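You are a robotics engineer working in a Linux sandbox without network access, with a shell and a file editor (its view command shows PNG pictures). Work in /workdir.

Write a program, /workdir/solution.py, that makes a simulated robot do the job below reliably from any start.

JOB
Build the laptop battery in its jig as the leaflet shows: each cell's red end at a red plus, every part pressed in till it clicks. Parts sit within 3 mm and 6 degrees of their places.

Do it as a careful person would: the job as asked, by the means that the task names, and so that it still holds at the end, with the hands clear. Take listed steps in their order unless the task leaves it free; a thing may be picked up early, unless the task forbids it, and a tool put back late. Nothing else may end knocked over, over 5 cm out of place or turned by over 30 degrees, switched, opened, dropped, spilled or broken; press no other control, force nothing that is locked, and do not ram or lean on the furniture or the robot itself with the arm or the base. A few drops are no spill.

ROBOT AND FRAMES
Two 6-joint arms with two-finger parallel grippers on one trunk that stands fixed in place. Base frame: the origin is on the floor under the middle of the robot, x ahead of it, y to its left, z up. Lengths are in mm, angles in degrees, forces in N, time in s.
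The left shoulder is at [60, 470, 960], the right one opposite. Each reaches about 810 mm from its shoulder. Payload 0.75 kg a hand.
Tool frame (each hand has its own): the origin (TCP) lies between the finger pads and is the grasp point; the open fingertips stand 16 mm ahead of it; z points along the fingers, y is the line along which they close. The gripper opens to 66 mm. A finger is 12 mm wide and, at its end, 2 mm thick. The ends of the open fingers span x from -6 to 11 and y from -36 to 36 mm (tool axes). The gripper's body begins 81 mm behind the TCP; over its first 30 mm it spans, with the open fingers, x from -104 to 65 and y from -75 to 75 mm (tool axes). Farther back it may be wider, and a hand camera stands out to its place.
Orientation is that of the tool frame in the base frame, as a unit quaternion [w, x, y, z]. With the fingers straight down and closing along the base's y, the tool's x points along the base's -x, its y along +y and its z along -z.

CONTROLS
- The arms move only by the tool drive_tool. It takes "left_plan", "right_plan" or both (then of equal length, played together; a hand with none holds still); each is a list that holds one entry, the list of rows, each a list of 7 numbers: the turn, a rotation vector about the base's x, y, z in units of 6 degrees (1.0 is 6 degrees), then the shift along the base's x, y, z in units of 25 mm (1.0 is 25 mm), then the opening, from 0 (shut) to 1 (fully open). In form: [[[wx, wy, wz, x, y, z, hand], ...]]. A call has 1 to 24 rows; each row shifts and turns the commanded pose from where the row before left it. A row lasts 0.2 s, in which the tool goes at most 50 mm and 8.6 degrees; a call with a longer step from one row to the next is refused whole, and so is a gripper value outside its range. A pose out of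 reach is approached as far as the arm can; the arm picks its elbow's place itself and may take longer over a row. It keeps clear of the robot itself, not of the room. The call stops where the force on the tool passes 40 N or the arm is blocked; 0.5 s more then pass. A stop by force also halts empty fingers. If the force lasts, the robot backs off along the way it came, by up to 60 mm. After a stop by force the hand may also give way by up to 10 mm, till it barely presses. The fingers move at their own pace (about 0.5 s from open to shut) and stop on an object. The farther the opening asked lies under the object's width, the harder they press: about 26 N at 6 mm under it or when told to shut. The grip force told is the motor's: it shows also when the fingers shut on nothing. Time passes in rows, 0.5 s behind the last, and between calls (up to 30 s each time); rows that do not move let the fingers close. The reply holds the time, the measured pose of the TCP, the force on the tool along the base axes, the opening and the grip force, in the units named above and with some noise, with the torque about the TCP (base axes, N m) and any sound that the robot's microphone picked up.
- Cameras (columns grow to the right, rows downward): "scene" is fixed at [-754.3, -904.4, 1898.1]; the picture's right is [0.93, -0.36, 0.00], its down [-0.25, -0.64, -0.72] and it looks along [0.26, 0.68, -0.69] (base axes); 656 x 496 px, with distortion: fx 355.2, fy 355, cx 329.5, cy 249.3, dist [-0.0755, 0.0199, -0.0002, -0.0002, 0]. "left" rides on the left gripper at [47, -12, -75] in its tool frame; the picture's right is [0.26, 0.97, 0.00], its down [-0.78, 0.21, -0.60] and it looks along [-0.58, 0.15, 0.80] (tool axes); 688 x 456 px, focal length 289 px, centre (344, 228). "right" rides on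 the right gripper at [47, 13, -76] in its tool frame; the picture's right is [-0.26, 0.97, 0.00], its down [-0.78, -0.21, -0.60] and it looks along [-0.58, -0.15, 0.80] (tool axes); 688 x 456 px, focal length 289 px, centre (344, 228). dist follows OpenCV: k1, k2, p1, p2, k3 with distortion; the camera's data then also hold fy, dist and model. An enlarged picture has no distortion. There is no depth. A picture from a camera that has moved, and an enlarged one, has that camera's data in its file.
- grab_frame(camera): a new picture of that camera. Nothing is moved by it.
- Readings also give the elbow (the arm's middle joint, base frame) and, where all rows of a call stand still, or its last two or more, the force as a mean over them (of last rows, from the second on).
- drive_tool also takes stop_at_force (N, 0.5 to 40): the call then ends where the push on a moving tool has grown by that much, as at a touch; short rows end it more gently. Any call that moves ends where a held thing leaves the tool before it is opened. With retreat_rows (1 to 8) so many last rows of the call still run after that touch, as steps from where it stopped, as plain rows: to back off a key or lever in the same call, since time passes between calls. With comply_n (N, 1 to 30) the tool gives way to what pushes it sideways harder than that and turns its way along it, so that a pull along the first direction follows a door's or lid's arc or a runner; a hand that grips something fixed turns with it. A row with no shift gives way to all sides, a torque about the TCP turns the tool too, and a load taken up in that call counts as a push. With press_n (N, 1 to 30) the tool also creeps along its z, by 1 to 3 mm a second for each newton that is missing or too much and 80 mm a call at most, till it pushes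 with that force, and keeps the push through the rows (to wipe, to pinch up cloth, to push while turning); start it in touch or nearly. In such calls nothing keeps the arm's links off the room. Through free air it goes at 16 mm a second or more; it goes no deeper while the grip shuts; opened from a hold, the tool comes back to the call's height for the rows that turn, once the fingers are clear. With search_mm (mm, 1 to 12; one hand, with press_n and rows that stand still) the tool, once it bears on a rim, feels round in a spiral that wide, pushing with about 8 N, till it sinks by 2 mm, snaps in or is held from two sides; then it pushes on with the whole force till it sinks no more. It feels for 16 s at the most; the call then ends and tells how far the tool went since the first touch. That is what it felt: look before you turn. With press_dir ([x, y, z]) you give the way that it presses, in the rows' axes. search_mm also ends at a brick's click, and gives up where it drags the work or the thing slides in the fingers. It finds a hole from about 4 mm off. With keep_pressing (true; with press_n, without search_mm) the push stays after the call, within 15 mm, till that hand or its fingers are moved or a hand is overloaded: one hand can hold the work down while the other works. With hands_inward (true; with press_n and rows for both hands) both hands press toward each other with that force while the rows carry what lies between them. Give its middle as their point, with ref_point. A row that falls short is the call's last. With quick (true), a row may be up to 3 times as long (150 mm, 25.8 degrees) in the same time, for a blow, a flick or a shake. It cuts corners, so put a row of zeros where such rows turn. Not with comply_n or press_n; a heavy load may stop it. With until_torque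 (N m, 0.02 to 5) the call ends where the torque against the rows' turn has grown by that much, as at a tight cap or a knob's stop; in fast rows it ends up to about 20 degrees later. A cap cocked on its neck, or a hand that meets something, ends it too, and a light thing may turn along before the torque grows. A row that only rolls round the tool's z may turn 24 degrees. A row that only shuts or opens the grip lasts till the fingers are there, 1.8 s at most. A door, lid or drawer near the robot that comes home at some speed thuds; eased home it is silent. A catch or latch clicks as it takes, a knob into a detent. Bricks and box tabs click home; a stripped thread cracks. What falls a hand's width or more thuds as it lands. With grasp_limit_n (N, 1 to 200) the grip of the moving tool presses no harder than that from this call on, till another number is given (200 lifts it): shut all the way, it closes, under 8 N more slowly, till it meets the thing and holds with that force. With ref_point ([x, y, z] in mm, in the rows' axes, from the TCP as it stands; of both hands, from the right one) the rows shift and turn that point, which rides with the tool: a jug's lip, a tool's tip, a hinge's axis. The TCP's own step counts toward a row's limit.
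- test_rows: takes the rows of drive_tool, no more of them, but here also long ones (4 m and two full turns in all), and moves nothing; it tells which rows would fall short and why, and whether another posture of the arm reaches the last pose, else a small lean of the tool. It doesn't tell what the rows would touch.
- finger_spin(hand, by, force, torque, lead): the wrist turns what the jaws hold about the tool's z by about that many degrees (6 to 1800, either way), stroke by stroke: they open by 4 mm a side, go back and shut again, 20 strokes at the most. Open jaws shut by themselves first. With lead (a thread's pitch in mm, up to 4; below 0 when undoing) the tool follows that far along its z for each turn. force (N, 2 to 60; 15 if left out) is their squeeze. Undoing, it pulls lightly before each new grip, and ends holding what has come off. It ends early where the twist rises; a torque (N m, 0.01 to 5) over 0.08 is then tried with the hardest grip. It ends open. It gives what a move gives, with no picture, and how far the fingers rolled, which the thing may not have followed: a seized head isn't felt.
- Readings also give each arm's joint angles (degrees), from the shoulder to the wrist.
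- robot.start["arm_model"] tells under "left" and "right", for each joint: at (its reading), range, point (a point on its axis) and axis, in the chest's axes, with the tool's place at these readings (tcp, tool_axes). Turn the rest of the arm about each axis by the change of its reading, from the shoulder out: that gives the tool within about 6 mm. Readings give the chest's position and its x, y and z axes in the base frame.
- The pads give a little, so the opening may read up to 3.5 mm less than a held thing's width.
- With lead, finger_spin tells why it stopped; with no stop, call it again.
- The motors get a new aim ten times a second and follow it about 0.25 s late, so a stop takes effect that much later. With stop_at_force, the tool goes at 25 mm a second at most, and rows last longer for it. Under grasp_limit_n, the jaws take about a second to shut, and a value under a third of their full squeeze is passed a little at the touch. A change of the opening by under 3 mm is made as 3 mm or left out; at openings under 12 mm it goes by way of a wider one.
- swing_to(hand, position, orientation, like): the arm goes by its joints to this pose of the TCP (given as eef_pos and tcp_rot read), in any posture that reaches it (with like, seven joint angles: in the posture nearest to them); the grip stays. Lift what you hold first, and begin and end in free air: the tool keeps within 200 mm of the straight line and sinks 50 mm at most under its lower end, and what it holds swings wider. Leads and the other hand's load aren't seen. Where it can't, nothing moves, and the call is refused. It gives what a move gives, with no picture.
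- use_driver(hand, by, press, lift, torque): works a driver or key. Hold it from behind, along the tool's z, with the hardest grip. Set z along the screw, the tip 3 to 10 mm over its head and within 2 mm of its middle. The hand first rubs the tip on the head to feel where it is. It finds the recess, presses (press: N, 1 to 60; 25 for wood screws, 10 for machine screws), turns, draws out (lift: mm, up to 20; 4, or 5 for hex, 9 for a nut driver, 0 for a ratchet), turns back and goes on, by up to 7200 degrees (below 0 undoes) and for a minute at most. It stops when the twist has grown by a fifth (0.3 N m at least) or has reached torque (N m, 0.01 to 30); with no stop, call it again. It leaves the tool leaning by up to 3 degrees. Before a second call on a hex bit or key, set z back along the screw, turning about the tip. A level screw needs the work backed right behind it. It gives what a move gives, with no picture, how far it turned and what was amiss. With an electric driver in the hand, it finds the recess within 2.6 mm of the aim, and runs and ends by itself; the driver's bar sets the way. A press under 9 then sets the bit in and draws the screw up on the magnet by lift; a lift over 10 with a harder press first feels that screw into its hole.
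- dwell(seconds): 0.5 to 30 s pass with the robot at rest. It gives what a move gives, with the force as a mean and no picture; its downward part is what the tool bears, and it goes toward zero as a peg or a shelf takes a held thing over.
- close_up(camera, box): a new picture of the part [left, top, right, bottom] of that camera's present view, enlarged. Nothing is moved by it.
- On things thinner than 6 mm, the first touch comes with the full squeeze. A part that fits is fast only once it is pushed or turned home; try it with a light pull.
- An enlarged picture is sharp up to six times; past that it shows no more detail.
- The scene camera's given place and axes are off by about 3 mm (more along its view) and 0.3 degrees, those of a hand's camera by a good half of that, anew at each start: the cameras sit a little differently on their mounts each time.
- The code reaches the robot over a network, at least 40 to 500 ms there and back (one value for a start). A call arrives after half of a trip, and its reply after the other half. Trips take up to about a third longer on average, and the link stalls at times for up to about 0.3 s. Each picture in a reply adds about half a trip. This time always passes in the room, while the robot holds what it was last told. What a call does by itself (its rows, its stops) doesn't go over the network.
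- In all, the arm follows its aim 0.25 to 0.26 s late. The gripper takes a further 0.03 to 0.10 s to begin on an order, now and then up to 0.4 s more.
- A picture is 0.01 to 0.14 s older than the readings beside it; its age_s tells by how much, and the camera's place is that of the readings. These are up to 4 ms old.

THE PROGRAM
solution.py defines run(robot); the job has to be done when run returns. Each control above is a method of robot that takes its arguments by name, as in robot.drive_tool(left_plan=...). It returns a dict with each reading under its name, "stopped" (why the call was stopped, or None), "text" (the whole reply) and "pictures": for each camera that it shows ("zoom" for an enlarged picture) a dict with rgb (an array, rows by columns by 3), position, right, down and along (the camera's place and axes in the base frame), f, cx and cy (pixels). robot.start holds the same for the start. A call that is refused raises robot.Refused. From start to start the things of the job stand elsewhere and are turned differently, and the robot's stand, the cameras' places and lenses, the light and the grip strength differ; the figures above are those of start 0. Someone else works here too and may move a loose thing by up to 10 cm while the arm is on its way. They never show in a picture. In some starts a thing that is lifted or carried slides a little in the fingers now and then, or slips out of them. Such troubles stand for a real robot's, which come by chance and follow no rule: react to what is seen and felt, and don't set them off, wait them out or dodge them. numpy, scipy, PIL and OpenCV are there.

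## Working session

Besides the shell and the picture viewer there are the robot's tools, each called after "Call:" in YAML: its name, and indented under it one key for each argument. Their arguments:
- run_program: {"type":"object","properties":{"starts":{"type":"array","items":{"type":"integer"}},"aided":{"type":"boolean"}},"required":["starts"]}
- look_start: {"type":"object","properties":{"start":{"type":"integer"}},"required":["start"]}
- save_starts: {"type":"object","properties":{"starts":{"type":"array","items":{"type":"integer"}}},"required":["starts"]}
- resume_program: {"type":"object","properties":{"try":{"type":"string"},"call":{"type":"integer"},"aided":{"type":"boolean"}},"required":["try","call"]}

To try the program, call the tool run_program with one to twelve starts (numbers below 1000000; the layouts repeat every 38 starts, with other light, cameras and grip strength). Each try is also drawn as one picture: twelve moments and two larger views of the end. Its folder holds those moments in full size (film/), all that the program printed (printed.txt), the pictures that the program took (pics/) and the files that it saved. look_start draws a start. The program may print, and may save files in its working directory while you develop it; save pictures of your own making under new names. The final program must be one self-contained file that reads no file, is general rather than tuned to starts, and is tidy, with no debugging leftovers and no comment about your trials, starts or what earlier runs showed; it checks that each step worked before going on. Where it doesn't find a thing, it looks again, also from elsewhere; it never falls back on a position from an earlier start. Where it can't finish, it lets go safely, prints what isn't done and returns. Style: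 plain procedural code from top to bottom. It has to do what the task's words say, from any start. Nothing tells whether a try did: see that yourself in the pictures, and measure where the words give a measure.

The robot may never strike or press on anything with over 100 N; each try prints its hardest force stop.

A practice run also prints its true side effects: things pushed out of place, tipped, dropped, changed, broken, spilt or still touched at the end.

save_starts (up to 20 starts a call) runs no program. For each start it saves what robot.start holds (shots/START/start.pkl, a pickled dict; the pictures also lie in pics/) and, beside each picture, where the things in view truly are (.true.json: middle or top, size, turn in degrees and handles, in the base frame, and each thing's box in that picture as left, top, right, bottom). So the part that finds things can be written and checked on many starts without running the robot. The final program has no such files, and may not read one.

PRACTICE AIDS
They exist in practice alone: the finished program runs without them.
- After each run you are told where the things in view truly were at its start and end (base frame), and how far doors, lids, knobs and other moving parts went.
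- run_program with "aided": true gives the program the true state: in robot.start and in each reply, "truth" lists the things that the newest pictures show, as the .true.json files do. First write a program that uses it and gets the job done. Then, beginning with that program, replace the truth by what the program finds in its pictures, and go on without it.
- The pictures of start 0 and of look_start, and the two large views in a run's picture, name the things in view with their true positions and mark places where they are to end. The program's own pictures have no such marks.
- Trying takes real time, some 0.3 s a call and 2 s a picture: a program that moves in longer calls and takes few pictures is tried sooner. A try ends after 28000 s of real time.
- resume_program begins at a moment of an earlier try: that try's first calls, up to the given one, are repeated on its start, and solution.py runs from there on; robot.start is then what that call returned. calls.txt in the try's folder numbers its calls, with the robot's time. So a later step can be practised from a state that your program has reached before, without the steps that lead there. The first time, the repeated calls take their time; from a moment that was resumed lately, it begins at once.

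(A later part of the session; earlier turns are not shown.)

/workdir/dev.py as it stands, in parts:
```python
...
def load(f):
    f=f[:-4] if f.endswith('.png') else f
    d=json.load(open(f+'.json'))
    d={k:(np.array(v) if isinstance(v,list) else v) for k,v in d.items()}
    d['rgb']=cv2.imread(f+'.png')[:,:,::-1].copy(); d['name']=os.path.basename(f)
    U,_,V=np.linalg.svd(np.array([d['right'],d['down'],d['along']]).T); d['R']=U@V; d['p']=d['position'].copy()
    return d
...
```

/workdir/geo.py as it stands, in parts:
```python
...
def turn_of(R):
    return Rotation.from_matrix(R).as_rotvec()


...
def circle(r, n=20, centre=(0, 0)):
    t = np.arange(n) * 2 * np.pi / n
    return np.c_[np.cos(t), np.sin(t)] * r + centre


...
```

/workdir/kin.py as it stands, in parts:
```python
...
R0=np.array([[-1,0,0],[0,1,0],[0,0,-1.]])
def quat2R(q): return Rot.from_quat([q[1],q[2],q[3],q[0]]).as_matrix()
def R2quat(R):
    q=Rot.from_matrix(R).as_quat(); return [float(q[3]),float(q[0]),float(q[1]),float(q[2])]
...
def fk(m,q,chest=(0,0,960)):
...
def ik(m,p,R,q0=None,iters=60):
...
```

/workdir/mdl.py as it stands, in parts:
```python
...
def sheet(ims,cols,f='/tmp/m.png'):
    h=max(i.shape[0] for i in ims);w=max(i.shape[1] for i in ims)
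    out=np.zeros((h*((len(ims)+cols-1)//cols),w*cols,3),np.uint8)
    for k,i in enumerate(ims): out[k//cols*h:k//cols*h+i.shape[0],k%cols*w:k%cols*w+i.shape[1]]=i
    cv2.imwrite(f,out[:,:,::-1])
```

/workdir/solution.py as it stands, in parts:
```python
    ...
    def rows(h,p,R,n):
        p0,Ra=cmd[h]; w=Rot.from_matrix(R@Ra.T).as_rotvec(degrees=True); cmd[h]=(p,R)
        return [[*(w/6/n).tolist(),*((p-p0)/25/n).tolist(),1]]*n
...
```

```bash
cd /workdir; cat > t5.py <<'EOF'
from mdl import *
import pickle,kin
np.set_printoptions(suppress=True,linewidth=200,precision=3)
J6=[0,1,3,4,5,6]
def grav(m,q):
    pp,RR,pts,axs=kin.fk(m,q)
    ms=[(2,(pts[1]+pts[3])/2,.8),(3,(pts[3]+pts[4])/2,.4),(4,(pts[4]+pts[5])/2,.4),(5,pts[6],.2),(6,pp+RR@[0,0,-90],.7)]
    return np.array([sum(axs[j]@np.cross(c-pts[j],[0,0,-9.81*m])/1000 for k,c,m in ms if k>=j) for j in range(7)])
def meas(m,r,h):
    q=np.array(r[h+'_joint angles'])
    for i in range(2):
        pp,RR,pts,axs=kin.fk(m,q)
        J=np.vstack([np.cross(axs,pp-pts).T*np.pi/180/.1,axs.T/.05,np.eye(7)/.04])
        e=np.r_[(r[h+'_eef_pos']-pp)/.1,np.degrees(turn_of(kin.quat2R(r[h+'_tcp_rot'])@RR.T))/.05,(r[h+'_joint angles']-q)/.04]
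        q=q+np.linalg.lstsq(J,e,rcond=None)[0]
    return q,pp,pts,axs
data={}
for run in ('008_start7','008_start3'):
    am,log=pickle.load(open(f'runs/{run}/log.pkl','rb'))
    for h in('left','right'):
        m=am[h]; rows=[]; prev=None
        for cmd,r1,r2,r3 in log:
            q1,q2=meas(m,r1,h)[0],meas(m,r2,h)[0]; q,pp,pts,axs=meas(m,r3,h)
            qc,e=kin.ik(m,*cmd[h],q0=q)
            tau=np.cross(axs,pp-pts)@np.array(r3[h+'_mean force'])/1000+axs@np.array(r3[h+'_moment'])
            if prev is not None: rows.append(np.array([qc-q,q-prev,grav(m,q),tau,q1-q,q2-q,q])[:,J6])
            prev=q
        D=np.array(rows); data[run,h]=D
        print(run,h,'settle rms',np.sqrt((D[:,4]**2).mean(0)),np.sqrt((D[:,5]**2).mean(0)))
        for j in range(6):
            e,dq,g,tau=D[:,:4,j].T; ok=np.abs(dq)>.25; s=np.sign(dq)
            A=np.c_[np.ones(len(e)),g,s,s*np.abs(g)][ok]; x=np.linalg.solve(A.T@A+1e-3*np.eye(4),A.T@e[ok])
            B=np.c_[np.ones(len(e)),g,tau]; y=np.linalg.solve(B.T@B+1e-4*np.eye(3),B.T@e)
            print('  j',j,ok.sum(),'e~[1,g,s,s|g|]',x,'rms',(A@x-e[ok]).std().round(3),'| e~[1,g,tau]',y,(B@y-e).std().round(3),'g',g.mean().round(2),g.std().round(2))
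pickle.dump(data,open('fric.pkl','wb'))
pics=pickle.load(open('runs/008_start7/pics.pkl','rb'))
sheet([(255*(z['rgb'][::-1,::-1]/255.)**.6).astype(np.uint8) for r,p,z in pics[:3]]+[(255*(pics[1][1]['rgb'][::-1,::-1]/255.)**.6).astype(np.uint8)],2)
EOF
python3 t5.py
```

```text
008_start7 left settle rms [0.054 0.089 0.147 0.138 0.159 0.131] [0.001 0.001 0.002 0.001 0.001 0.   ]
  j 0 47 e~[1,g,s,s|g|] [0.105 0.    0.145 0.   ] rms 0.434 | e~[1,g,tau] [ 0.104  0.    -0.073] 0.502 g 0.0 0.0
  j 1 45 e~[1,g,s,s|g|] [ 2.184 -0.218  0.01   0.095] rms 0.368 | e~[1,g,tau] [ 1.726 -0.151  0.063] 0.666 g 6.5 2.05
  j 2 54 e~[1,g,s,s|g|] [ 1.242 -0.871 -0.394  0.267] rms 0.551 | e~[1,g,tau] [ 1.781 -1.012 -0.178] 0.558 g 3.21 0.44
  j 3 61 e~[1,g,s,s|g|] [ 0.258  0.267 -0.061  0.797] rms 0.62 | e~[1,g,tau] [ 0.238  0.228 -0.162] 0.604 g -0.06 0.22
  j 4 65 e~[1,g,s,s|g|] [ 0.356  0.504  0.215 -0.347] rms 0.922 | e~[1,g,tau] [0.31  0.63  0.074] 0.958 g -0.13 0.19
  j 5 61 e~[1,g,s,s|g|] [-0.042  0.351  0.255  0.145] rms 0.666 | e~[1,g,tau] [-0.037  3.255 -2.705] 0.641 g -0.0 0.0
008_start7 right settle rms [0.041 0.087 0.151 0.153 0.17  0.1  ] [0.001 0.004 0.004 0.001 0.005 0.001]
  j 0 55 e~[1,g,s,s|g|] [0.594 0.    0.156 0.   ] rms 0.346 | e~[1,g,tau] [ 0.564  0.    -0.305] 0.392 g 0.0 0.0
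  j 1 57 e~[1,g,s,s|g|] [ 2.02  -0.202 -0.004  0.082] rms 0.551 | e~[1,g,tau] [ 1.89  -0.186 -0.298] 0.737 g 6.08 1.61
  j 2 54 e~[1,g,s,s|g|] [ 2.164 -0.941  0.359  0.005] rms 0.68 | e~[1,g,tau] [ 2.547 -1.034 -0.134] 0.657 g 3.21 0.38
  j 3 64 e~[1,g,s,s|g|] [-1.184 -0.078  0.099  0.24 ] rms 0.992 | e~[1,g,tau] [-1.156 -0.305 -0.147] 0.97 g -0.03 0.23
  j 4 61 e~[1,g,s,s|g|] [-0.369  0.303  0.272 -0.567] rms 1.029 | e~[1,g,tau] [-0.383  0.179 -0.032] 1.046 g -0.09 0.22
  j 5 66 e~[1,g,s,s|g|] [ 1.214  5.235  0.146 -0.214] rms 1.271 | e~[1,g,tau] [ 1.182 51.191 -0.721] 1.257 g -0.0 0.0
008_start3 left settle rms [0.035 0.081 0.1   0.129 0.093 0.091] [0.002 0.004 0.007 0.003 0.005 0.001]
  j 0 44 e~[1,g,s,s|g|] [0.265 0.    0.235 0.   ] rms 0.425 | e~[1,g,tau] [ 0.236  0.    -0.232] 0.481 g 0.0 0.0
  j 1 44 e~[1,g,s,s|g|] [ 2.339 -0.208 -0.091  0.115] rms 0.397 | e~[1,g,tau] [ 1.936 -0.148  0.065] 0.709 g 6.5 2.05
  j 2 55 e~[1,g,s,s|g|] [ 2.155 -1.076 -0.547  0.323] rms 0.624 | e~[1,g,tau] [ 2.701 -1.221 -0.203] 0.605 g 3.23 0.43
  j 3 60 e~[1,g,s,s|g|] [-0.185 -0.171 -0.076  0.43 ] rms 0.696 | e~[1,g,tau] [-0.174  0.084 -0.507] 0.677 g -0.07 0.22
  j 4 66 e~[1,g,s,s|g|] [ 0.194  0.982  0.281 -0.578] rms 1.163 | e~[1,g,tau] [0.146 1.118 0.154] 1.219 g -0.13 0.19
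  j 5 60 e~[1,g,s,s|g|] [0.186 1.253 0.105 0.734] rms 0.764 | e~[1,g,tau] [ 0.198 12.328 -2.061] 0.718 g -0.0 0.0
008_start3 right settle rms [0.048 0.093 0.158 0.135 0.165 0.121] [0. 0. 0. 0. 0. 0.]
  j 0 53 e~[1,g,s,s|g|] [0.085 0.    0.192 0.   ] rms 0.358 | e~[1,g,tau] [ 0.073  0.    -0.267] 0.401 g 0.0 0.0
  j 1 55 e~[1,g,s,s|g|] [ 1.492 -0.191 -0.181  0.116] rms 0.422 | e~[1,g,tau] [ 1.52  -0.21   0.025] 0.67 g 6.1 1.61
  j 2 51 e~[1,g,s,s|g|] [ 0.909 -0.585  0.19   0.095] rms 0.335 | e~[1,g,tau] [ 1.323 -0.681 -0.168] 0.364 g 3.19 0.38
  j 3 64 e~[1,g,s,s|g|] [-0.457  1.394 -0.001  0.095] rms 0.654 | e~[1,g,tau] [-0.43   1.119 -0.458] 0.635 g -0.02 0.23
  j 4 61 e~[1,g,s,s|g|] [ 0.158 -0.415  0.173 -0.396] rms 0.531 | e~[1,g,tau] [ 0.161 -0.385  0.023] 0.541 g -0.09 0.21
  j 5 64 e~[1,g,s,s|g|] [ 0.276  0.933  0.019 -0.059] rms 0.876 | e~[1,g,tau] [ 0.267  8.79  -0.931] 0.851 g -0.0 0.0
```

View /tmp/m.png

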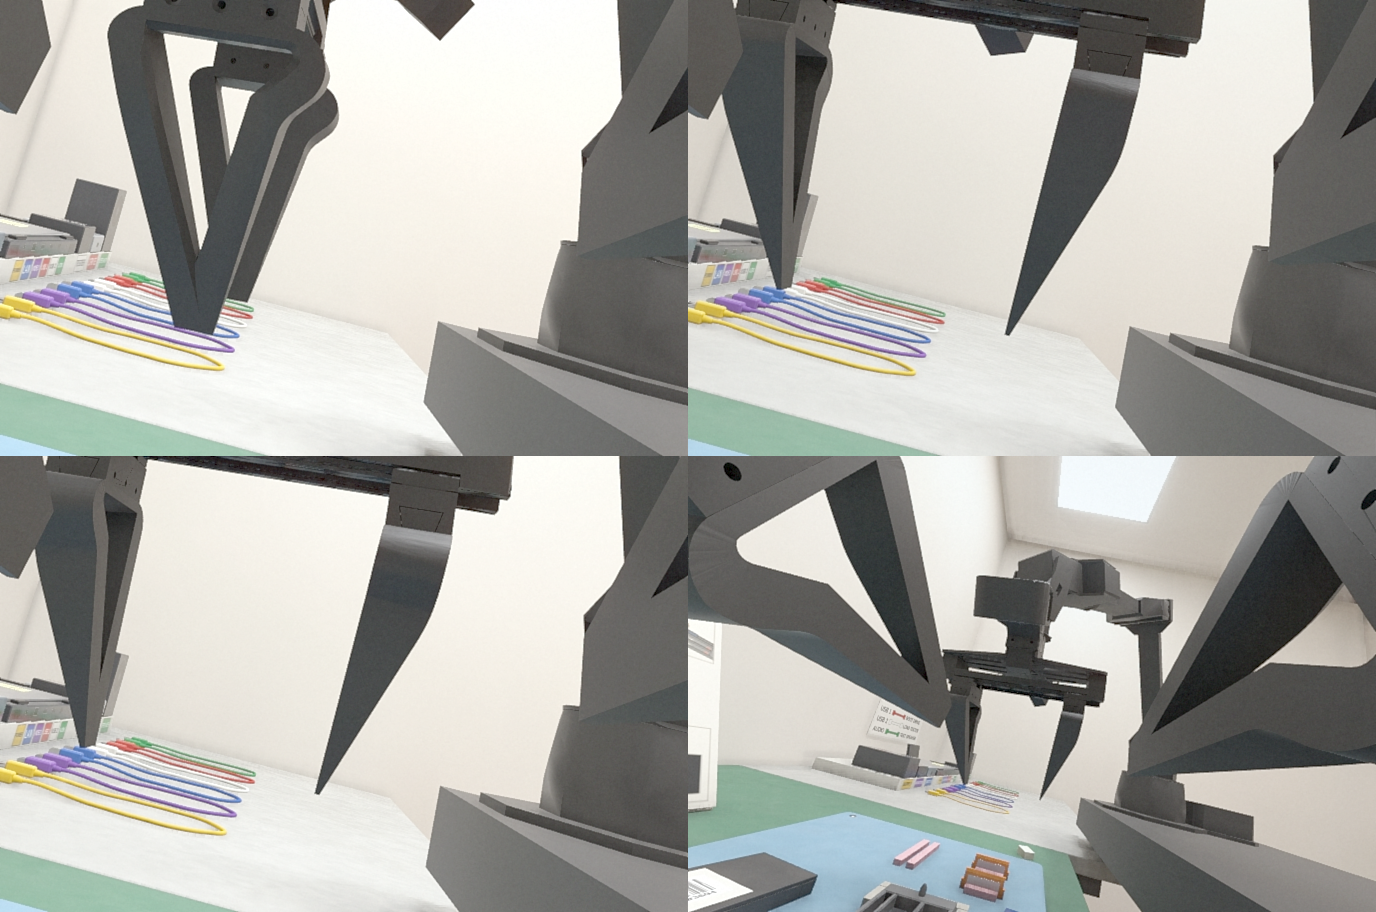

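```bash
cd /workdir; cat > t6.py <<'EOF'
from mdl import *
import pickle,kin
np.set_printoptions(suppress=True,linewidth=220,precision=2)
am,log=pickle.load(open(f'runs/008_start7/log.pkl','rb'))
D=pickle.load(open('fric.pkl','rb'))['008_start7','right']
h='right'
for i,(cmd,r1,r2,r3) in enumerate(log[1:36]):
    print(i+1,(cmd[h][0]-r3[h+'_eef_pos']).round(1),np.degrees(turn_of(cmd[h][1]@kin.quat2R(r3[h+'_tcp_rot']).T)).round(1),'e',D[i,0],'dq',D[i,1].round(1),round(r1['time_s']-log[i][3]['time_s'],1))
EOF
python3 t6.py
```

```text
1 [ 4.3  3.2 -6.3] [-1.4 -0.8  0.3] e [ 0.99  1.36 -0.74 -1.68 -0.85  1.65] dq [ 1.8  1.3 -0.  -2.4 -1.9  2. ] 1.1
2 [ 4.   0.3 -1.1] [-0.9 -1.2 -0.2] e [ 0.46  0.27 -0.27 -1.33 -0.88  1.37] dq [-2.7 -5.   8.2  6.8 -7.8 -3.3] 1.3
3 [5.7 5.1 0.4] [-0.7 -1.7  0.8] e [ 1.2   0.19 -0.64 -1.24 -1.11  1.1 ] dq [ 0.2 -2.5  0.2  0.6  7.5 -8.2] 1.2
4 [ 5.   4.  -5.7] [-1.3 -0.8  0.7] e [ 1.15  1.38 -0.92 -1.49 -0.76  1.44] dq [ 1.2  6.6 -5.4 -8.   5.2  5.9] 1.3
5 [ 1.7  0.  -4.3] [-0.8 -1.6 -0.3] e [ 0.82  0.24  0.77 -1.72 -2.31  2.05] dq [  0.5 -19.2  21.8   8.3 -21.6 -24.6] 3.9
6 [-0.2  1.5 -4.8] [-0.9 -1.4 -0.2] e [ 1.43  0.37  0.89 -2.52 -2.36  3.29] dq [ 5.4 -0.7  3.6 -1.2 -6.9  6.6] 1.2
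7 [ 2.3  0.1 -4.6] [-0.9 -1.4 -0.4] e [ 0.99  0.57  0.52 -2.33 -2.31  2.83] dq [-1.  -0.5  0.3  5.  -0.3 -4.2] 1.2
8 [ 1.9  0.4 -4.8] [-0.8 -1.2 -0.5] e [ 0.94  0.57  0.57 -1.87 -2.28  2.47] dq [-1.3 -1.8  0.2  0.8  1.3 -0.8] 1.2
9 [ 2.3 -0.4 -4.9] [-0.9 -1.1 -0.5] e [ 0.84  0.66  0.42 -1.93 -2.12  2.36] dq [-0.8 -0.6  0.8  2.1  1.  -1.1] 1.1
10 [ 4.   4.7 -4.8] [-0.3 -1.2 -0.4] e [ 0.74  1.71 -0.72 -3.77 -0.43  4.29] dq [ 29.5  10.   -7.8 -43.3  -9.5  55.7] 2.2
11 [ 2.2  0.4 -7. ] [-0.7 -0.9 -0.7] e [ 0.53  1.47  0.03 -3.8  -0.81  4.41] dq [-1.  -0.  -0.   7.7 -1.5 -9.6] 1.1
12 [ 0.3  3.1 -4.2] [-0.5 -1.2 -0.5] e [ 1.21  1.12 -0.1  -4.37 -0.38  5.31] dq [ 0.4  0.   0.2 -1.9 -0.6  1.8] 1.3
13 [ 2.1  6.2 -3.7] [-0.3 -1.5 -0.3] e [ 1.25  1.4  -0.67 -4.13 -0.34  4.96] dq [ 0.1  6.4 -5.4 -2.   3.   1.9] 1.1
14 [ 1.5 -0.  -7.2] [-1.  -0.9 -0.5] e [ 0.59  1.47 -0.13 -3.57 -0.31  3.98] dq [-1.   0.8  0.   1.6 -1.1 -2.3] 1.2
15 [ 5.6 -0.3 -2.2] [-1.5 -0.6  0.1] e [ 0.61  0.43 -0.97 -1.02 -0.87  0.68] dq [-62.6  13.2 -30.   55.5  52.7 -52.4] 3.1
16 [3.9 2.5 4.4] [-1.4 -1.8  0.6] e [ 0.89 -0.93 -0.3  -0.85 -1.07  0.2 ] dq [ 1.  -0.  -0.1  1.1  0.7  0.5] 1.3
17 [1.8 2.6 3.1] [-1.7 -1.7  0.8] e [ 1.01 -1.14  0.26 -1.16 -1.4   0.21] dq [ 0.7 -1.   1.4  0.  -3.2 -0.3] 1.0
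18 [4.4 2.9 0.4] [-1.7 -1.3  0.3] e [ 1.02 -0.34 -0.34 -1.01 -1.38  0.55] dq [ 0.8 -0.  -0.4 -0.2 -1.5  1.9] 1.2
19 [ 4.3 -1.4 -3.6] [-1.4 -0.8  0.3] e [ 0.4   0.36 -0.57 -1.04 -1.09  0.2 ] dq [-0.3  1.8 -2.1 -2.7  6.4  0.5] 1.2
20 [-1.3  2.1 -8.1] [-1.2 -0.2  1. ] e [ 1.09  1.22 -0.32 -0.9  -0.85  0.73] dq [35.5 -0.8 15.7 -9.1 -4.1 14.3] 3.1
21 [ 1.2  0.2 -2.8] [-0.2 -1.2  0.9] e [ 0.52 -0.09  0.13 -0.8  -1.08 -0.2 ] dq [-1.4 -2.7  0.9 -1.3  2.9 -1.8] 1.0
22 [ 0.2  3.7 -3. ] [-0.5 -1.2  0.8] e [ 1.14  0.05 -0.09 -0.61 -1.14  0.62] dq [-0.  -1.2  1.7  0.1 -0.3  1.2] 1.2
23 [ 2.3  4.1 -6.4] [-0.7 -0.9  1.4] e [ 1.16  1.12 -0.85 -0.9  -0.83  0.26] dq [ 1.3  1.3 -4.1 -3.7  3.9  3.1] 1.1
24 [5.  3.7 0.2] [-0.  -2.   0.8] e [ 0.7  -0.21 -0.75 -0.75 -0.96  0.17] dq [-0.8 -0.7 -3.3  1.6  3.  -3.5] 1.1
25 [ 5.9  2.8 -1.5] [-0.6 -0.4 -0.2] e [ 0.48  1.07 -1.29 -0.96  0.01  1.18] dq [ -8.   -5.5  -0.1 -19.7 -39.6  58.4] 3.4
26 [ 5.   4.7 -0.9] [-0.7 -0.3 -0.1] e [ 0.79  1.08 -1.44 -1.06  0.39  1.43] dq [ 0.6  0.  -0.3 -2.4  0.7  1.8] 1.1
27 [ 3.1 -0.1  1.8] [-0.2 -0.5 -0.4] e [ 0.07  0.11 -0.52 -0.56  0.04  0.69] dq [-0.7 -0.3  0.4  2.6 -0.1 -2.6] 1.1
28 [3.3 0.5 0.7] [-0.6 -0.5 -0.2] e [ 0.35  0.29 -0.54 -1.08 -0.16  1.04] dq [ -4.1  -7.8   7.9   5.9  -5.5 -14.4] 1.4
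29 [ 3.  -1.  -0.9] [-0.7 -0.6 -0. ] e [ 0.25  0.29 -0.16 -1.1  -0.76  0.73] dq [ -7.4  -2.1   1.2   5.9  -0.2 -11.1] 1.3
30 [-1.3  1.1 -9.1] [-1.5 -0.5 -0.2] e [ 1.39  2.41  0.24 -1.63 -0.67  3.24] dq [ 45.1 -11.5  25.5 -37.2  11.   26.2] 3.1
31 [ 1.2  0.5 -6.5] [-1.  -0.7 -0.5] e [ 0.7   1.82  0.13 -1.59 -0.71  2.69] dq [-0.5 -1.5  0.7 -1.  -1.1 -0.9] 1.1
32 [ 0.5 -0.8 -7.3] [-1.3 -0.2 -0.7] e [ 0.46  2.14 -0.01 -1.21 -0.44  2.33] dq [-0.9 -0.   0.3  1.5  0.4 -0.3] 1.1
33 [ 2.4  4.3 -6. ] [-1.  -0.4 -0.5] e [ 0.88  2.41 -0.75 -1.02 -0.41  2.48] dq [ 0.2  0.1 -0.   0.7  1.2  0.4] 1.1
34 [ 3.   4.5 -5.7] [-0.8 -0.7 -0.1] e [ 0.86  2.2  -0.75 -1.15 -0.65  2.05] dq [ 0.8  2.7 -2.1  5.2  1.3  0.6] 1.3
35 [ 6.2  1.6 -3. ] [-0.2 -0.1 -1.1] e [-0.03  1.54 -2.15 -0.17  0.95  1.01] dq [-24.4  37.7 -50.2   4.4  -1.7  12.6] 3.0
```

```bash
cd /workdir; cat > t7.py <<'EOF'
exec(open('t5.py').read().split('data={}')[0])
from scipy.optimize import least_squares
data={}
for run in ('008_start7','008_start3'):
    am,log=pickle.load(open(f'runs/{run}/log.pkl','rb'))
    s0=pickle.load(open(f'shots/{run[9:]}/start.pkl','rb'))
    for h in('left','right'):
        m=am[h]; rows=[]; prev=None; Ms=[]
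        Roff=kin.quat2R(s0[h+'_tcp_rot']).T@kin.R0
        for cmd,r1,r2,r3 in log:
            q,pp,pts,axs=meas(m,r3,h)
            qc,e=kin.ik(m,cmd[h][0],cmd[h][1]@Roff,q0=q)
            tau=np.cross(axs,pp-pts)@np.array(r3[h+'_mean force'])/1000+axs@np.array(r3[h+'_moment'])
            J=np.vstack([np.cross(axs,pp-pts).T*np.pi/180,axs.T])[:,J6]
            if prev is not None: rows.append(np.array([qc-q,q-prev,grav(m,q),tau,q])[:,J6]); Ms.append(np.linalg.inv(J)@np.block([[np.eye(3),np.zeros((3,3))],[np.zeros((3,3)),cmd[h][1]]]))
            prev=q
        D=np.array(rows); Ms=np.array(Ms)
        def res(x,show=False):
            E=D[:,0]+Ms@x; out=[]
            for j in range(6):
                e=E[:,j]; dq,g,tau=D[:,1:4,j].T; ok=np.abs(dq)>.25; s=np.sign(dq)
                A=np.c_[g,s,s*np.abs(g)][ok]; c=np.linalg.solve(A.T@A+1e-3*np.eye(3),A.T@e[ok]); out.append(A@c-e[ok])
                B=np.c_[g,tau]; y=np.linalg.solve(B.T@B+1e-4*np.eye(2),B.T@e)
                if show: print('  j',j,ok.sum(),'e~[g,s,s|g|]',c,'rms',out[-1].std().round(3),'med',np.median(np.abs(out[-1])).round(3),'| e~[g,tau]',y,(B@y-e).std().round(3))
            return np.concatenate(out)
        x=least_squares(res,np.zeros(6),loss='soft_l1',f_scale=.05).x; print(run,h,x); res(x,True)
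        D[:,0]+=Ms@x; data[run,h]=D
pickle.dump(data,open('fric.pkl','wb'))
EOF
python3 t7.py
```

```text
008_start7 left [-1.094  1.433  7.553 -0.062  0.027  0.187]
  j 0 47 e~[g,s,s|g|] [0.    0.261 0.   ] rms 0.125 med 0.087 | e~[g,tau] [ 0.    -0.264] 0.248
  j 1 45 e~[g,s,s|g|] [-0.147  0.071  0.08 ] rms 0.231 med 0.149 | e~[g,tau] [-0.149  0.12 ] 0.567
  j 2 54 e~[g,s,s|g|] [-0.155 -0.058  0.131] rms 0.248 med 0.178 | e~[g,tau] [-0.153 -0.166] 0.257
  j 3 61 e~[g,s,s|g|] [-0.51   0.086  0.244] rms 0.175 med 0.078 | e~[g,tau] [-0.709  0.225] 0.211
  j 4 65 e~[g,s,s|g|] [-0.52   0.005  0.228] rms 0.256 med 0.164 | e~[g,tau] [-0.527  0.022] 0.259
  j 5 61 e~[g,s,s|g|] [ 0.029  0.446 -0.015] rms 0.27 med 0.157 | e~[g,tau] [ 0.098 -4.297] 0.329
008_start7 right [-0.814 -0.34   9.213 -0.153 -0.005 -0.32 ]
  j 0 55 e~[g,s,s|g|] [0.    0.228 0.   ] rms 0.174 med 0.112 | e~[g,tau] [ 0.    -0.233] 0.259
  j 1 57 e~[g,s,s|g|] [-0.142 -0.228  0.12 ] rms 0.296 med 0.115 | e~[g,tau] [-0.152 -0.115] 0.586
  j 2 54 e~[g,s,s|g|] [-0.115  0.421 -0.004] rms 0.235 med 0.125 | e~[g,tau] [-0.103 -0.173] 0.244
  j 3 64 e~[g,s,s|g|] [-0.45   0.242 -0.402] rms 0.172 med 0.105 | e~[g,tau] [-0.611  0.196] 0.229
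  j 4 61 e~[g,s,s|g|] [-0.374  0.054  0.086] rms 0.206 med 0.155 | e~[g,tau] [-0.514  0.029] 0.218
  j 5 66 e~[g,s,s|g|] [ 0.462  0.269 -0.159] rms 0.254 med 0.147 | e~[g,tau] [ 6.928 -2.818] 0.299
008_start3 left [-0.599  1.004  9.903  0.011 -0.112  0.079]
  j 0 44 e~[g,s,s|g|] [0.   0.35 0.  ] rms 0.135 med 0.079 | e~[g,tau] [ 0.    -0.358] 0.304
  j 1 44 e~[g,s,s|g|] [-0.152 -0.034  0.101] rms 0.214 med 0.127 | e~[g,tau] [-0.148  0.087] 0.597
  j 2 55 e~[g,s,s|g|] [-0.128 -0.219  0.199] rms 0.252 med 0.159 | e~[g,tau] [-0.127 -0.178] 0.279
  j 3 60 e~[g,s,s|g|] [-0.526  0.095  0.024] rms 0.193 med 0.127 | e~[g,tau] [-0.629  0.15 ] 0.214
  j 4 66 e~[g,s,s|g|] [-0.528  0.069  0.198] rms 0.24 med 0.174 | e~[g,tau] [-0.67   0.037] 0.263
  j 5 60 e~[g,s,s|g|] [0.366 0.32  0.028] rms 0.274 med 0.185 | e~[g,tau] [ 6.427 -3.777] 0.3
008_start3 right [ 0.5    1.479  6.647 -0.09  -0.036 -0.035]
  j 0 53 e~[g,s,s|g|] [0.    0.255 0.   ] rms 0.177 med 0.151 | e~[g,tau] [ 0.    -0.245] 0.273
  j 1 55 e~[g,s,s|g|] [-0.139 -0.211  0.121] rms 0.35 med 0.189 | e~[g,tau] [-0.156  0.06 ] 0.631
  j 2 51 e~[g,s,s|g|] [-0.18   0.166  0.103] rms 0.231 med 0.101 | e~[g,tau] [-0.163 -0.178] 0.249
  j 3 64 e~[g,s,s|g|] [-0.821  0.164 -0.265] rms 0.228 med 0.152 | e~[g,tau] [-0.889  0.14 ] 0.247
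  j 4 61 e~[g,s,s|g|] [-0.553  0.065  0.063] rms 0.235 med 0.168 | e~[g,tau] [-0.654  0.031] 0.241
  j 5 64 e~[g,s,s|g|] [ 0.061  0.307 -0.278] rms 0.295 med 0.175 | e~[g,tau] [ 1.212 -3.425] 0.306
```

```bash
cd /workdir; cat > t8.py <<'EOF'
import pickle,numpy as np,cv2
data=pickle.load(open('fric.pkl','rb'))
W,H=330,260
out=np.full((H*4,W*6//1,3),255,np.uint8)
G=[0,-.147,-.14,-.55,-.55,0]
for r,(k,D) in enumerate(list(data.items())[:2]):
    for j in range(6):
        e=D[:,0,j]-G[j]*D[:,2,j]
        for mode in (0,1):
            ox,oy=j*W+W//2,(2*r+mode)*H+H//2
            cv2.line(out,(ox-W//2+5,oy),(ox+W//2-5,oy),(0,0,0)); cv2.line(out,(ox,oy-H//2+5),(ox,oy+H//2-5),(0,0,0))
            for t in (-1,-.5,.5,1): cv2.line(out,(ox-5,int(oy-t*110)),(ox+5,int(oy-t*110)),(0,0,0))
            for i in range(len(e)):
                x=np.arcsinh(D[i,1,j]*2)*30 if mode==0 else (i-35)*4.4
                col=(0,0,255) if D[i,1,j]>.1 else (255,0,0) if D[i,1,j]<-.1 else (0,160,0)
                cv2.circle(out,(int(ox+x),int(oy-e[i]*110)),2,col,-1)
cv2.imwrite('/tmp/m.png',cv2.resize(out,None,fx=.8,fy=.8,interpolation=cv2.INTER_AREA))
EOF
python3 t8.py
```

```text
(no output)
```

View /tmp/m.png

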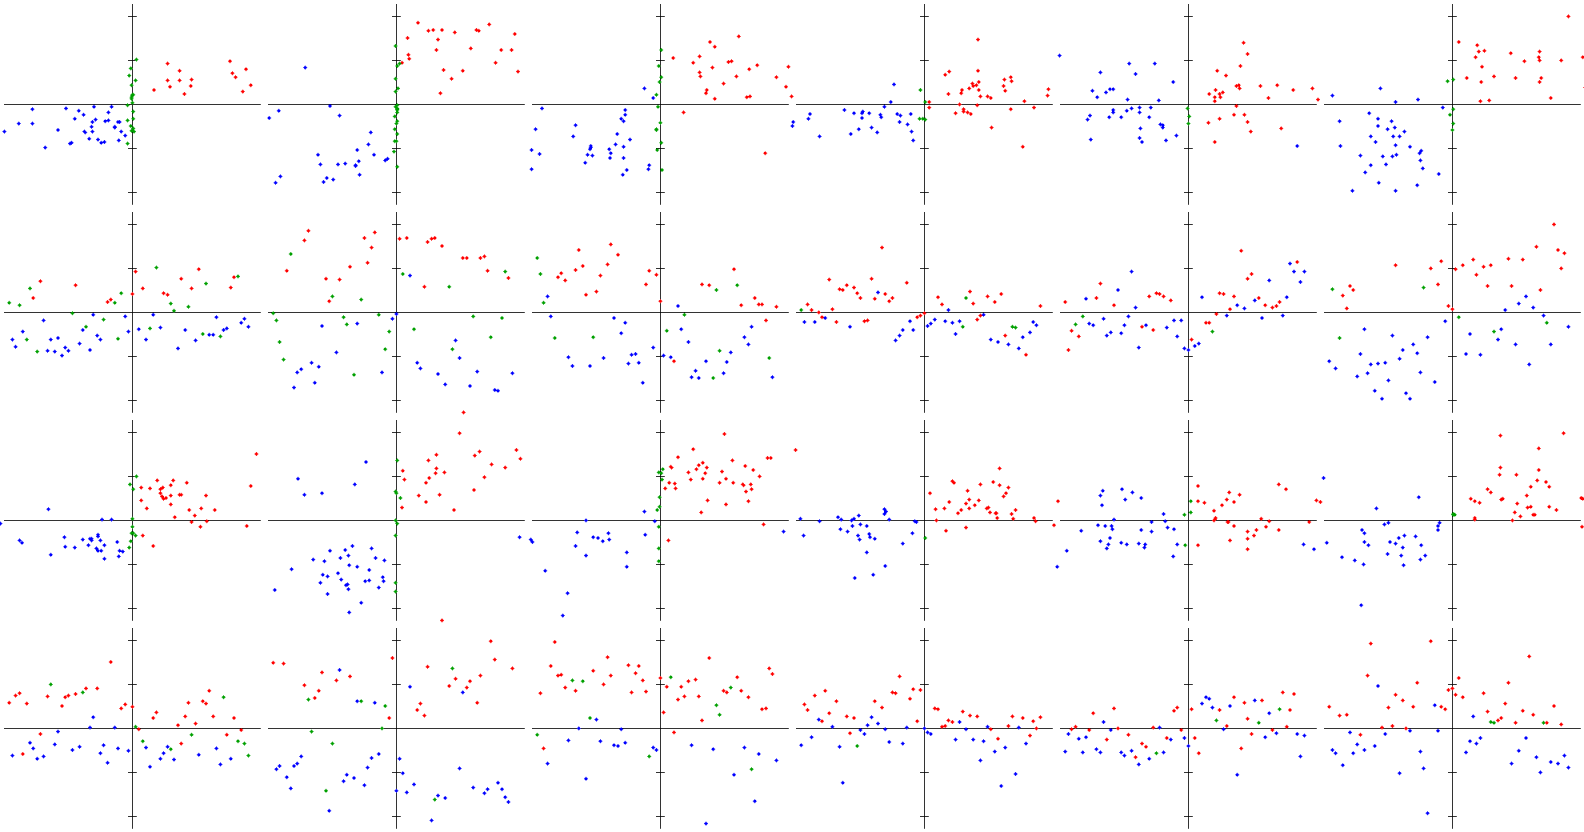

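```bash
cd /workdir; cat kin.py > solution.py; cat >> solution.py <<'EOF'
import time,pickle
def run(robot):
    s=robot.start; h='right'; m=s['arm_model'][h]
    def keep(r): return {k:v for k,v in r.items() if k not in('text','truth','pictures')}
    p=np.array([420,-100,830.])
    r=robot.swing_to(hand=h,position=p.tolist(),orientation=R2quat(R0))
    q=ik(m,p,R0)[0]; log=[]
    def step(j,d):
        nonlocal q
        q2=q.copy(); q2[j]+=d
        a,A=fk(m,q)[:2]; b,B=fk(m,q2)[:2]; q=q2
        w=Rot.from_matrix(B@A.T).as_rotvec(degrees=True)
        r=robot.drive_tool(right_plan=[[[*(w/6).tolist(),*((b-a)/25).tolist(),1],[0,0,0,0,0,0,1],[0,0,0,0,0,0,1]]])
        log.append((j,q.copy(),keep(r)))
    for j,big,d in ((0,1,.04),(1,2,.1),(3,1.5,.07),(5,1,.04)):
        step(j,big)
        for i in range(12): step(j,d/2)
        for i in range(32): step(j,-d)
        for i in range(8): step(j,d*4)
        step(j,-big)
    pickle.dump((m,log),open('log.pkl','wb'))
EOF
```

```text
(no output)
```

Call:
run_program:
  starts: [7]

```text
start 7: the program ran to its end; ended at 316 s after 217 calls; force stops 0; side effects: none; picture: runs/009_start7/film.png
truly, at the start (base frame, mm): controller board middle [300.0, -71.0, 750.0], turned 83.0 degrees; battery connector middle [289.0, -345.0, 745.0], turned -67.0 degrees; contact plate middle [328.0, -153.0, 757.0], turned -90.0 degrees; contact plate middle [328.0, -203.0, 757.0], turned -90.0 degrees; battery cell middle [285.0, 327.0, 757.0], turned -90.0 degrees; battery cell middle [368.0, 292.0, 757.0], turned 90.0 degrees; battery cell middle [418.0, 292.0, 757.0], turned -90.0 degrees; battery cell middle [269.0, 166.0, 757.0], turned -58.0 degrees; battery cell middle [368.0, 202.0, 757.0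], turned -90.0 degrees; battery cell middle [418.0, 202.0, 757.0], turned -90.0 degrees; battery lid middle [492.0, 36.0, 755.0], turned -100.0 degrees; battery shell middle [377.0, 22.0, 758.0], turned -90.0 degrees; battery parts board middle [413.0, 22.0, 748.0], turned -90.0 degrees
truly, at the end (base frame, mm): controller board middle [300.0, -71.0, 750.0], turned 83.0 degrees; contact plate middle [328.0, -153.0, 757.0], turned -90.0 degrees; contact plate middle [328.0, -203.0, 757.0], turned -90.0 degrees; battery cell middle [285.0, 327.0, 757.0], turned -90.0 degrees; battery cell middle [368.0, 292.0, 757.0], turned 90.0 degrees; battery cell middle [418.0, 292.0, 757.0], turned -90.0 degrees; battery cell middle [368.0, 202.0, 757.0], turned -90.0 degrees; battery cell middle [418.0, 202.0, 757.0], turned -90.0 degrees; battery lid middle [492.0, 36.0, 755.0], turned -100.0 degrees; battery parts board middle [413.0, 22.0, 748.0], turned -90.0 degrees; battery shell middle [377.0, 22.0, 758.0], turned -90.0 degrees; battery leaflet middle [760.0, 19.0, 873.0], turned -92.0 degrees
```

```bash
cd /workdir; cat > t9.py <<'EOF'
exec(open('t5.py').read().split('data={}')[0])
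import glob
m,log=pickle.load(open(sorted(glob.glob('runs/*/log.pkl'))[-1],'rb'))
for J in (0,1,3,5):
    L=[(q,meas(m,r,'right')[0],r) for j,q,r in log if j==J]
    print('joint',J)
    print(' cmd ',np.array([q[J]-L[0][0][J] for q,_,_ in L]).round(2).tolist())
    print(' meas',np.array([x[J]-L[0][1][J] for q,x,_ in L]).round(2).tolist())
    print(' F',[round(r['right_mean force'][0],1) for q,x,r in L])
    print(' other',np.ptp([x for q,x,_ in L],axis=0))
EOF
python3 t9.py
```

```text
joint 0
 cmd  [0.0, 0.02, 0.04, 0.06, 0.08, 0.1, 0.12, 0.14, 0.16, 0.18, 0.2, 0.22, 0.24, 0.2, 0.16, 0.12, 0.08, 0.04, 0.0, -0.04, -0.08, -0.12, -0.16, -0.2, -0.24, -0.28, -0.32, -0.36, -0.4, -0.44, -0.48, -0.52, -0.56, -0.6, -0.64, -0.68, -0.72, -0.76, -0.8, -0.84, -0.88, -0.92, -0.96, -1.0, -1.04, -0.88, -0.72, -0.56, -0.4, -0.24, -0.08, 0.08, 0.24, -0.76]
 meas [0.0, 0.0, 0.0, 0.0, 0.0, -0.04, -0.04, -0.04, -0.04, -0.04, -0.04, -0.04, -0.04, -0.04, -0.04, -0.04, -0.03, -0.03, -0.03, -0.03, -0.02, -0.02, -0.02, -0.02, -0.03, -0.03, -0.04, -0.02, -0.02, -0.02, -0.02, -0.02, -0.19, -0.19, -0.19, -0.18, -0.18, -0.3, -0.3, -0.39, -0.45, -0.53, -0.65, -0.65, -0.65, -0.65, -0.67, -0.67, -0.67, -0.57, -0.38, -0.14, -0.1, -0.46]
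 F [0.4, -0.7, -0.9, -0.7, -0.7, 0.3, -2.5, -0.2, -0.3, -0.4, -0.2, -0.4, -0.8, -0.4, -1.8, -2.2, -2.3, -2.3, -0.7, -0.2, -0.1, -4.0, -3.6, -3.9, -1.7, -1.0, -2.1, -4.8, -6.0, -5.8, -5.8, -6.0, -2.9, -5.8, -6.0, -6.5, -7.2, -6.1, -6.3, -8.1, -8.3, -4.6, -7.5, -8.0, -8.2, -5.2, -0.5, -4.7, -4.6, -5.3, -6.7, -4.3, -2.0, -5.3]
 other [0.67  0.428 0.    0.445 0.294 0.522 0.432]
joint 1
 cmd  [0.0, 0.05, 0.1, 0.15, 0.2, 0.25, 0.3, 0.35, 0.4, 0.45, 0.5, 0.55, 0.6, 0.5, 0.4, 0.3, 0.2, 0.1, -0.0, -0.1, -0.2, -0.3, -0.4, -0.5, -0.6, -0.7, -0.8, -0.9, -1.0, -1.1, -1.2, -1.3, -1.4, -1.5, -1.6, -1.7, -1.8, -1.9, -2.0, -2.1, -2.2, -2.3, -2.4, -2.5, -2.6, -2.2, -1.8, -1.4, -1.0, -0.6, -0.2, 0.2, 0.6, -1.4]
 meas [0.0, 0.12, 0.33, 0.33, 0.33, 0.33, 0.34, 0.34, 0.34, 0.82, 0.82, 0.95, 0.95, 0.95, 0.95, 0.96, 0.95, 0.94, 0.95, 0.95, 0.96, 0.97, 0.97, 0.95, 0.94, 0.94, 0.94, 0.91, 0.91, 0.9, 0.9, 0.84, 0.78, 0.68, 0.65, 0.39, 0.39, 0.18, -0.02, -0.02, -0.12, -0.12, -0.25, -0.25, -0.31, -0.29, -0.29, -0.27, -0.26, -0.25, 0.15, 0.39, 1.02, 0.77]
 F [-2.5, -1.9, -5.0, -3.4, -3.2, -2.9, -1.9, -1.8, -1.3, -6.7, -8.2, -8.2, -8.1, -7.8, -6.7, -7.1, -7.2, -0.3, -0.7, -3.6, 2.1, 0.5, 1.9, -1.1, 2.5, 2.5, 3.6, 2.8, 3.3, 0.5, -0.3, 3.8, 0.0, 1.8, 1.2, 3.0, 2.6, -0.6, 2.2, 4.5, 4.0, 4.4, 2.2, 1.7, -0.1, 6.0, 1.9, 5.0, 0.8, -2.0, -1.9, 0.2, -4.0, 1.1]
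 other [0.051 1.326 0.    0.985 0.422 1.172 0.232]
joint 3
 cmd  [0.0, 0.03, 0.07, 0.1, 0.14, 0.17, 0.21, 0.24, 0.28, 0.31, 0.35, 0.38, 0.42, 0.35, 0.28, 0.21, 0.14, 0.07, 0.0, -0.07, -0.14, -0.21, -0.28, -0.35, -0.42, -0.49, -0.56, -0.63, -0.7, -0.77, -0.84, -0.91, -0.98, -1.05, -1.12, -1.19, -1.26, -1.33, -1.4, -1.47, -1.54, -1.61, -1.68, -1.75, -1.82, -1.54, -1.26, -0.98, -0.7, -0.42, -0.14, 0.14, 0.42, -1.08]
 meas [0.0, 0.31, 0.21, 0.21, 0.21, 0.2, 0.2, 0.2, 0.41, 0.41, 0.38, 0.38, 0.38, 0.37, 0.37, 0.36, 0.38, 0.36, 0.28, 0.28, 0.28, 0.22, 0.19, 0.08, -0.39, -0.4, -0.41, -0.36, -0.64, -0.64, -0.71, -0.93, -0.93, -0.92, -1.02, -1.02, -1.0, -1.2, -1.22, -1.23, -1.25, -1.5, -1.93, -1.95, -2.05, -2.08, -1.55, -1.55, -0.93, -0.93, -0.72, -0.3, -0.32, -0.94]
 F [8.3, 8.3, 0.3, 6.2, 6.3, 7.1, 6.3, 6.6, 8.5, 8.4, -0.4, -3.8, -3.6, -1.6, -1.6, 5.5, 4.1, 1.2, -1.6, -2.5, -2.7, 1.2, -2.1, -2.8, -3.4, 5.2, 0.8, -1.4, -3.6, -3.7, -3.7, 1.1, 3.7, -0.5, -1.4, -2.4, -1.5, -1.5, 1.3, -2.2, -3.0, -3.5, -4.5, 0.3, -3.8, 5.0, 4.3, 1.2, 4.7, 5.2, 5.2, 6.1, 3.6, -0.9]
 other [0.048 0.131 0.    2.489 0.176 0.985 0.112]
joint 5
 cmd  [0.0, 0.02, 0.04, 0.06, 0.08, 0.1, 0.12, 0.14, 0.16, 0.18, 0.2, 0.22, 0.24, 0.2, 0.16, 0.12, 0.08, 0.04, -0.0, -0.04, -0.08, -0.12, -0.16, -0.2, -0.24, -0.28, -0.32, -0.36, -0.4, -0.44, -0.48, -0.52, -0.56, -0.6, -0.64, -0.68, -0.72, -0.76, -0.8, -0.84, -0.88, -0.92, -0.96, -1.0, -1.04, -0.88, -0.72, -0.56, -0.4, -0.24, -0.08, 0.08, 0.24, -0.76]
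 meas [0.0, 0.0, 0.0, 0.0, -0.16, -0.16, -0.16, -0.16, -0.16, -0.16, -0.16, -0.16, -0.16, -0.16, -0.09, -0.09, -0.09, -0.09, -0.09, 0.0, 0.0, 0.07, -0.24, -0.38, -0.38, -0.52, -0.52, -0.52, -0.52, -0.52, -0.44, -0.36, -0.36, -0.76, -0.85, -0.85, -1.04, -1.04, -1.16, -1.17, -1.17, -1.17, -1.17, -1.17, -1.17, -1.17, -1.17, -1.26, -1.08, -1.06, -0.75, -0.73, -0.46, -0.92]
 F [-3.3, -1.1, -1.1, -1.2, 2.1, 1.5, 1.6, 1.7, 1.7, 1.3, 1.6, 1.6, 1.8, 1.6, 0.6, 1.4, -0.2, 1.5, 2.1, -2.3, -2.5, -4.1, 0.6, 4.4, 4.7, 4.9, 4.1, 2.1, 1.9, 1.8, -1.6, -1.5, -0.6, 2.9, 3.2, 2.4, 5.4, 3.8, 3.8, 1.9, 2.0, 2.2, 1.8, 1.9, 2.0, 2.1, 1.7, 7.0, 5.4, 7.4, 5.7, 6.9, 2.8, 0.2]
 other [0.057 0.06  0.    0.443 0.256 1.328 0.111]
```

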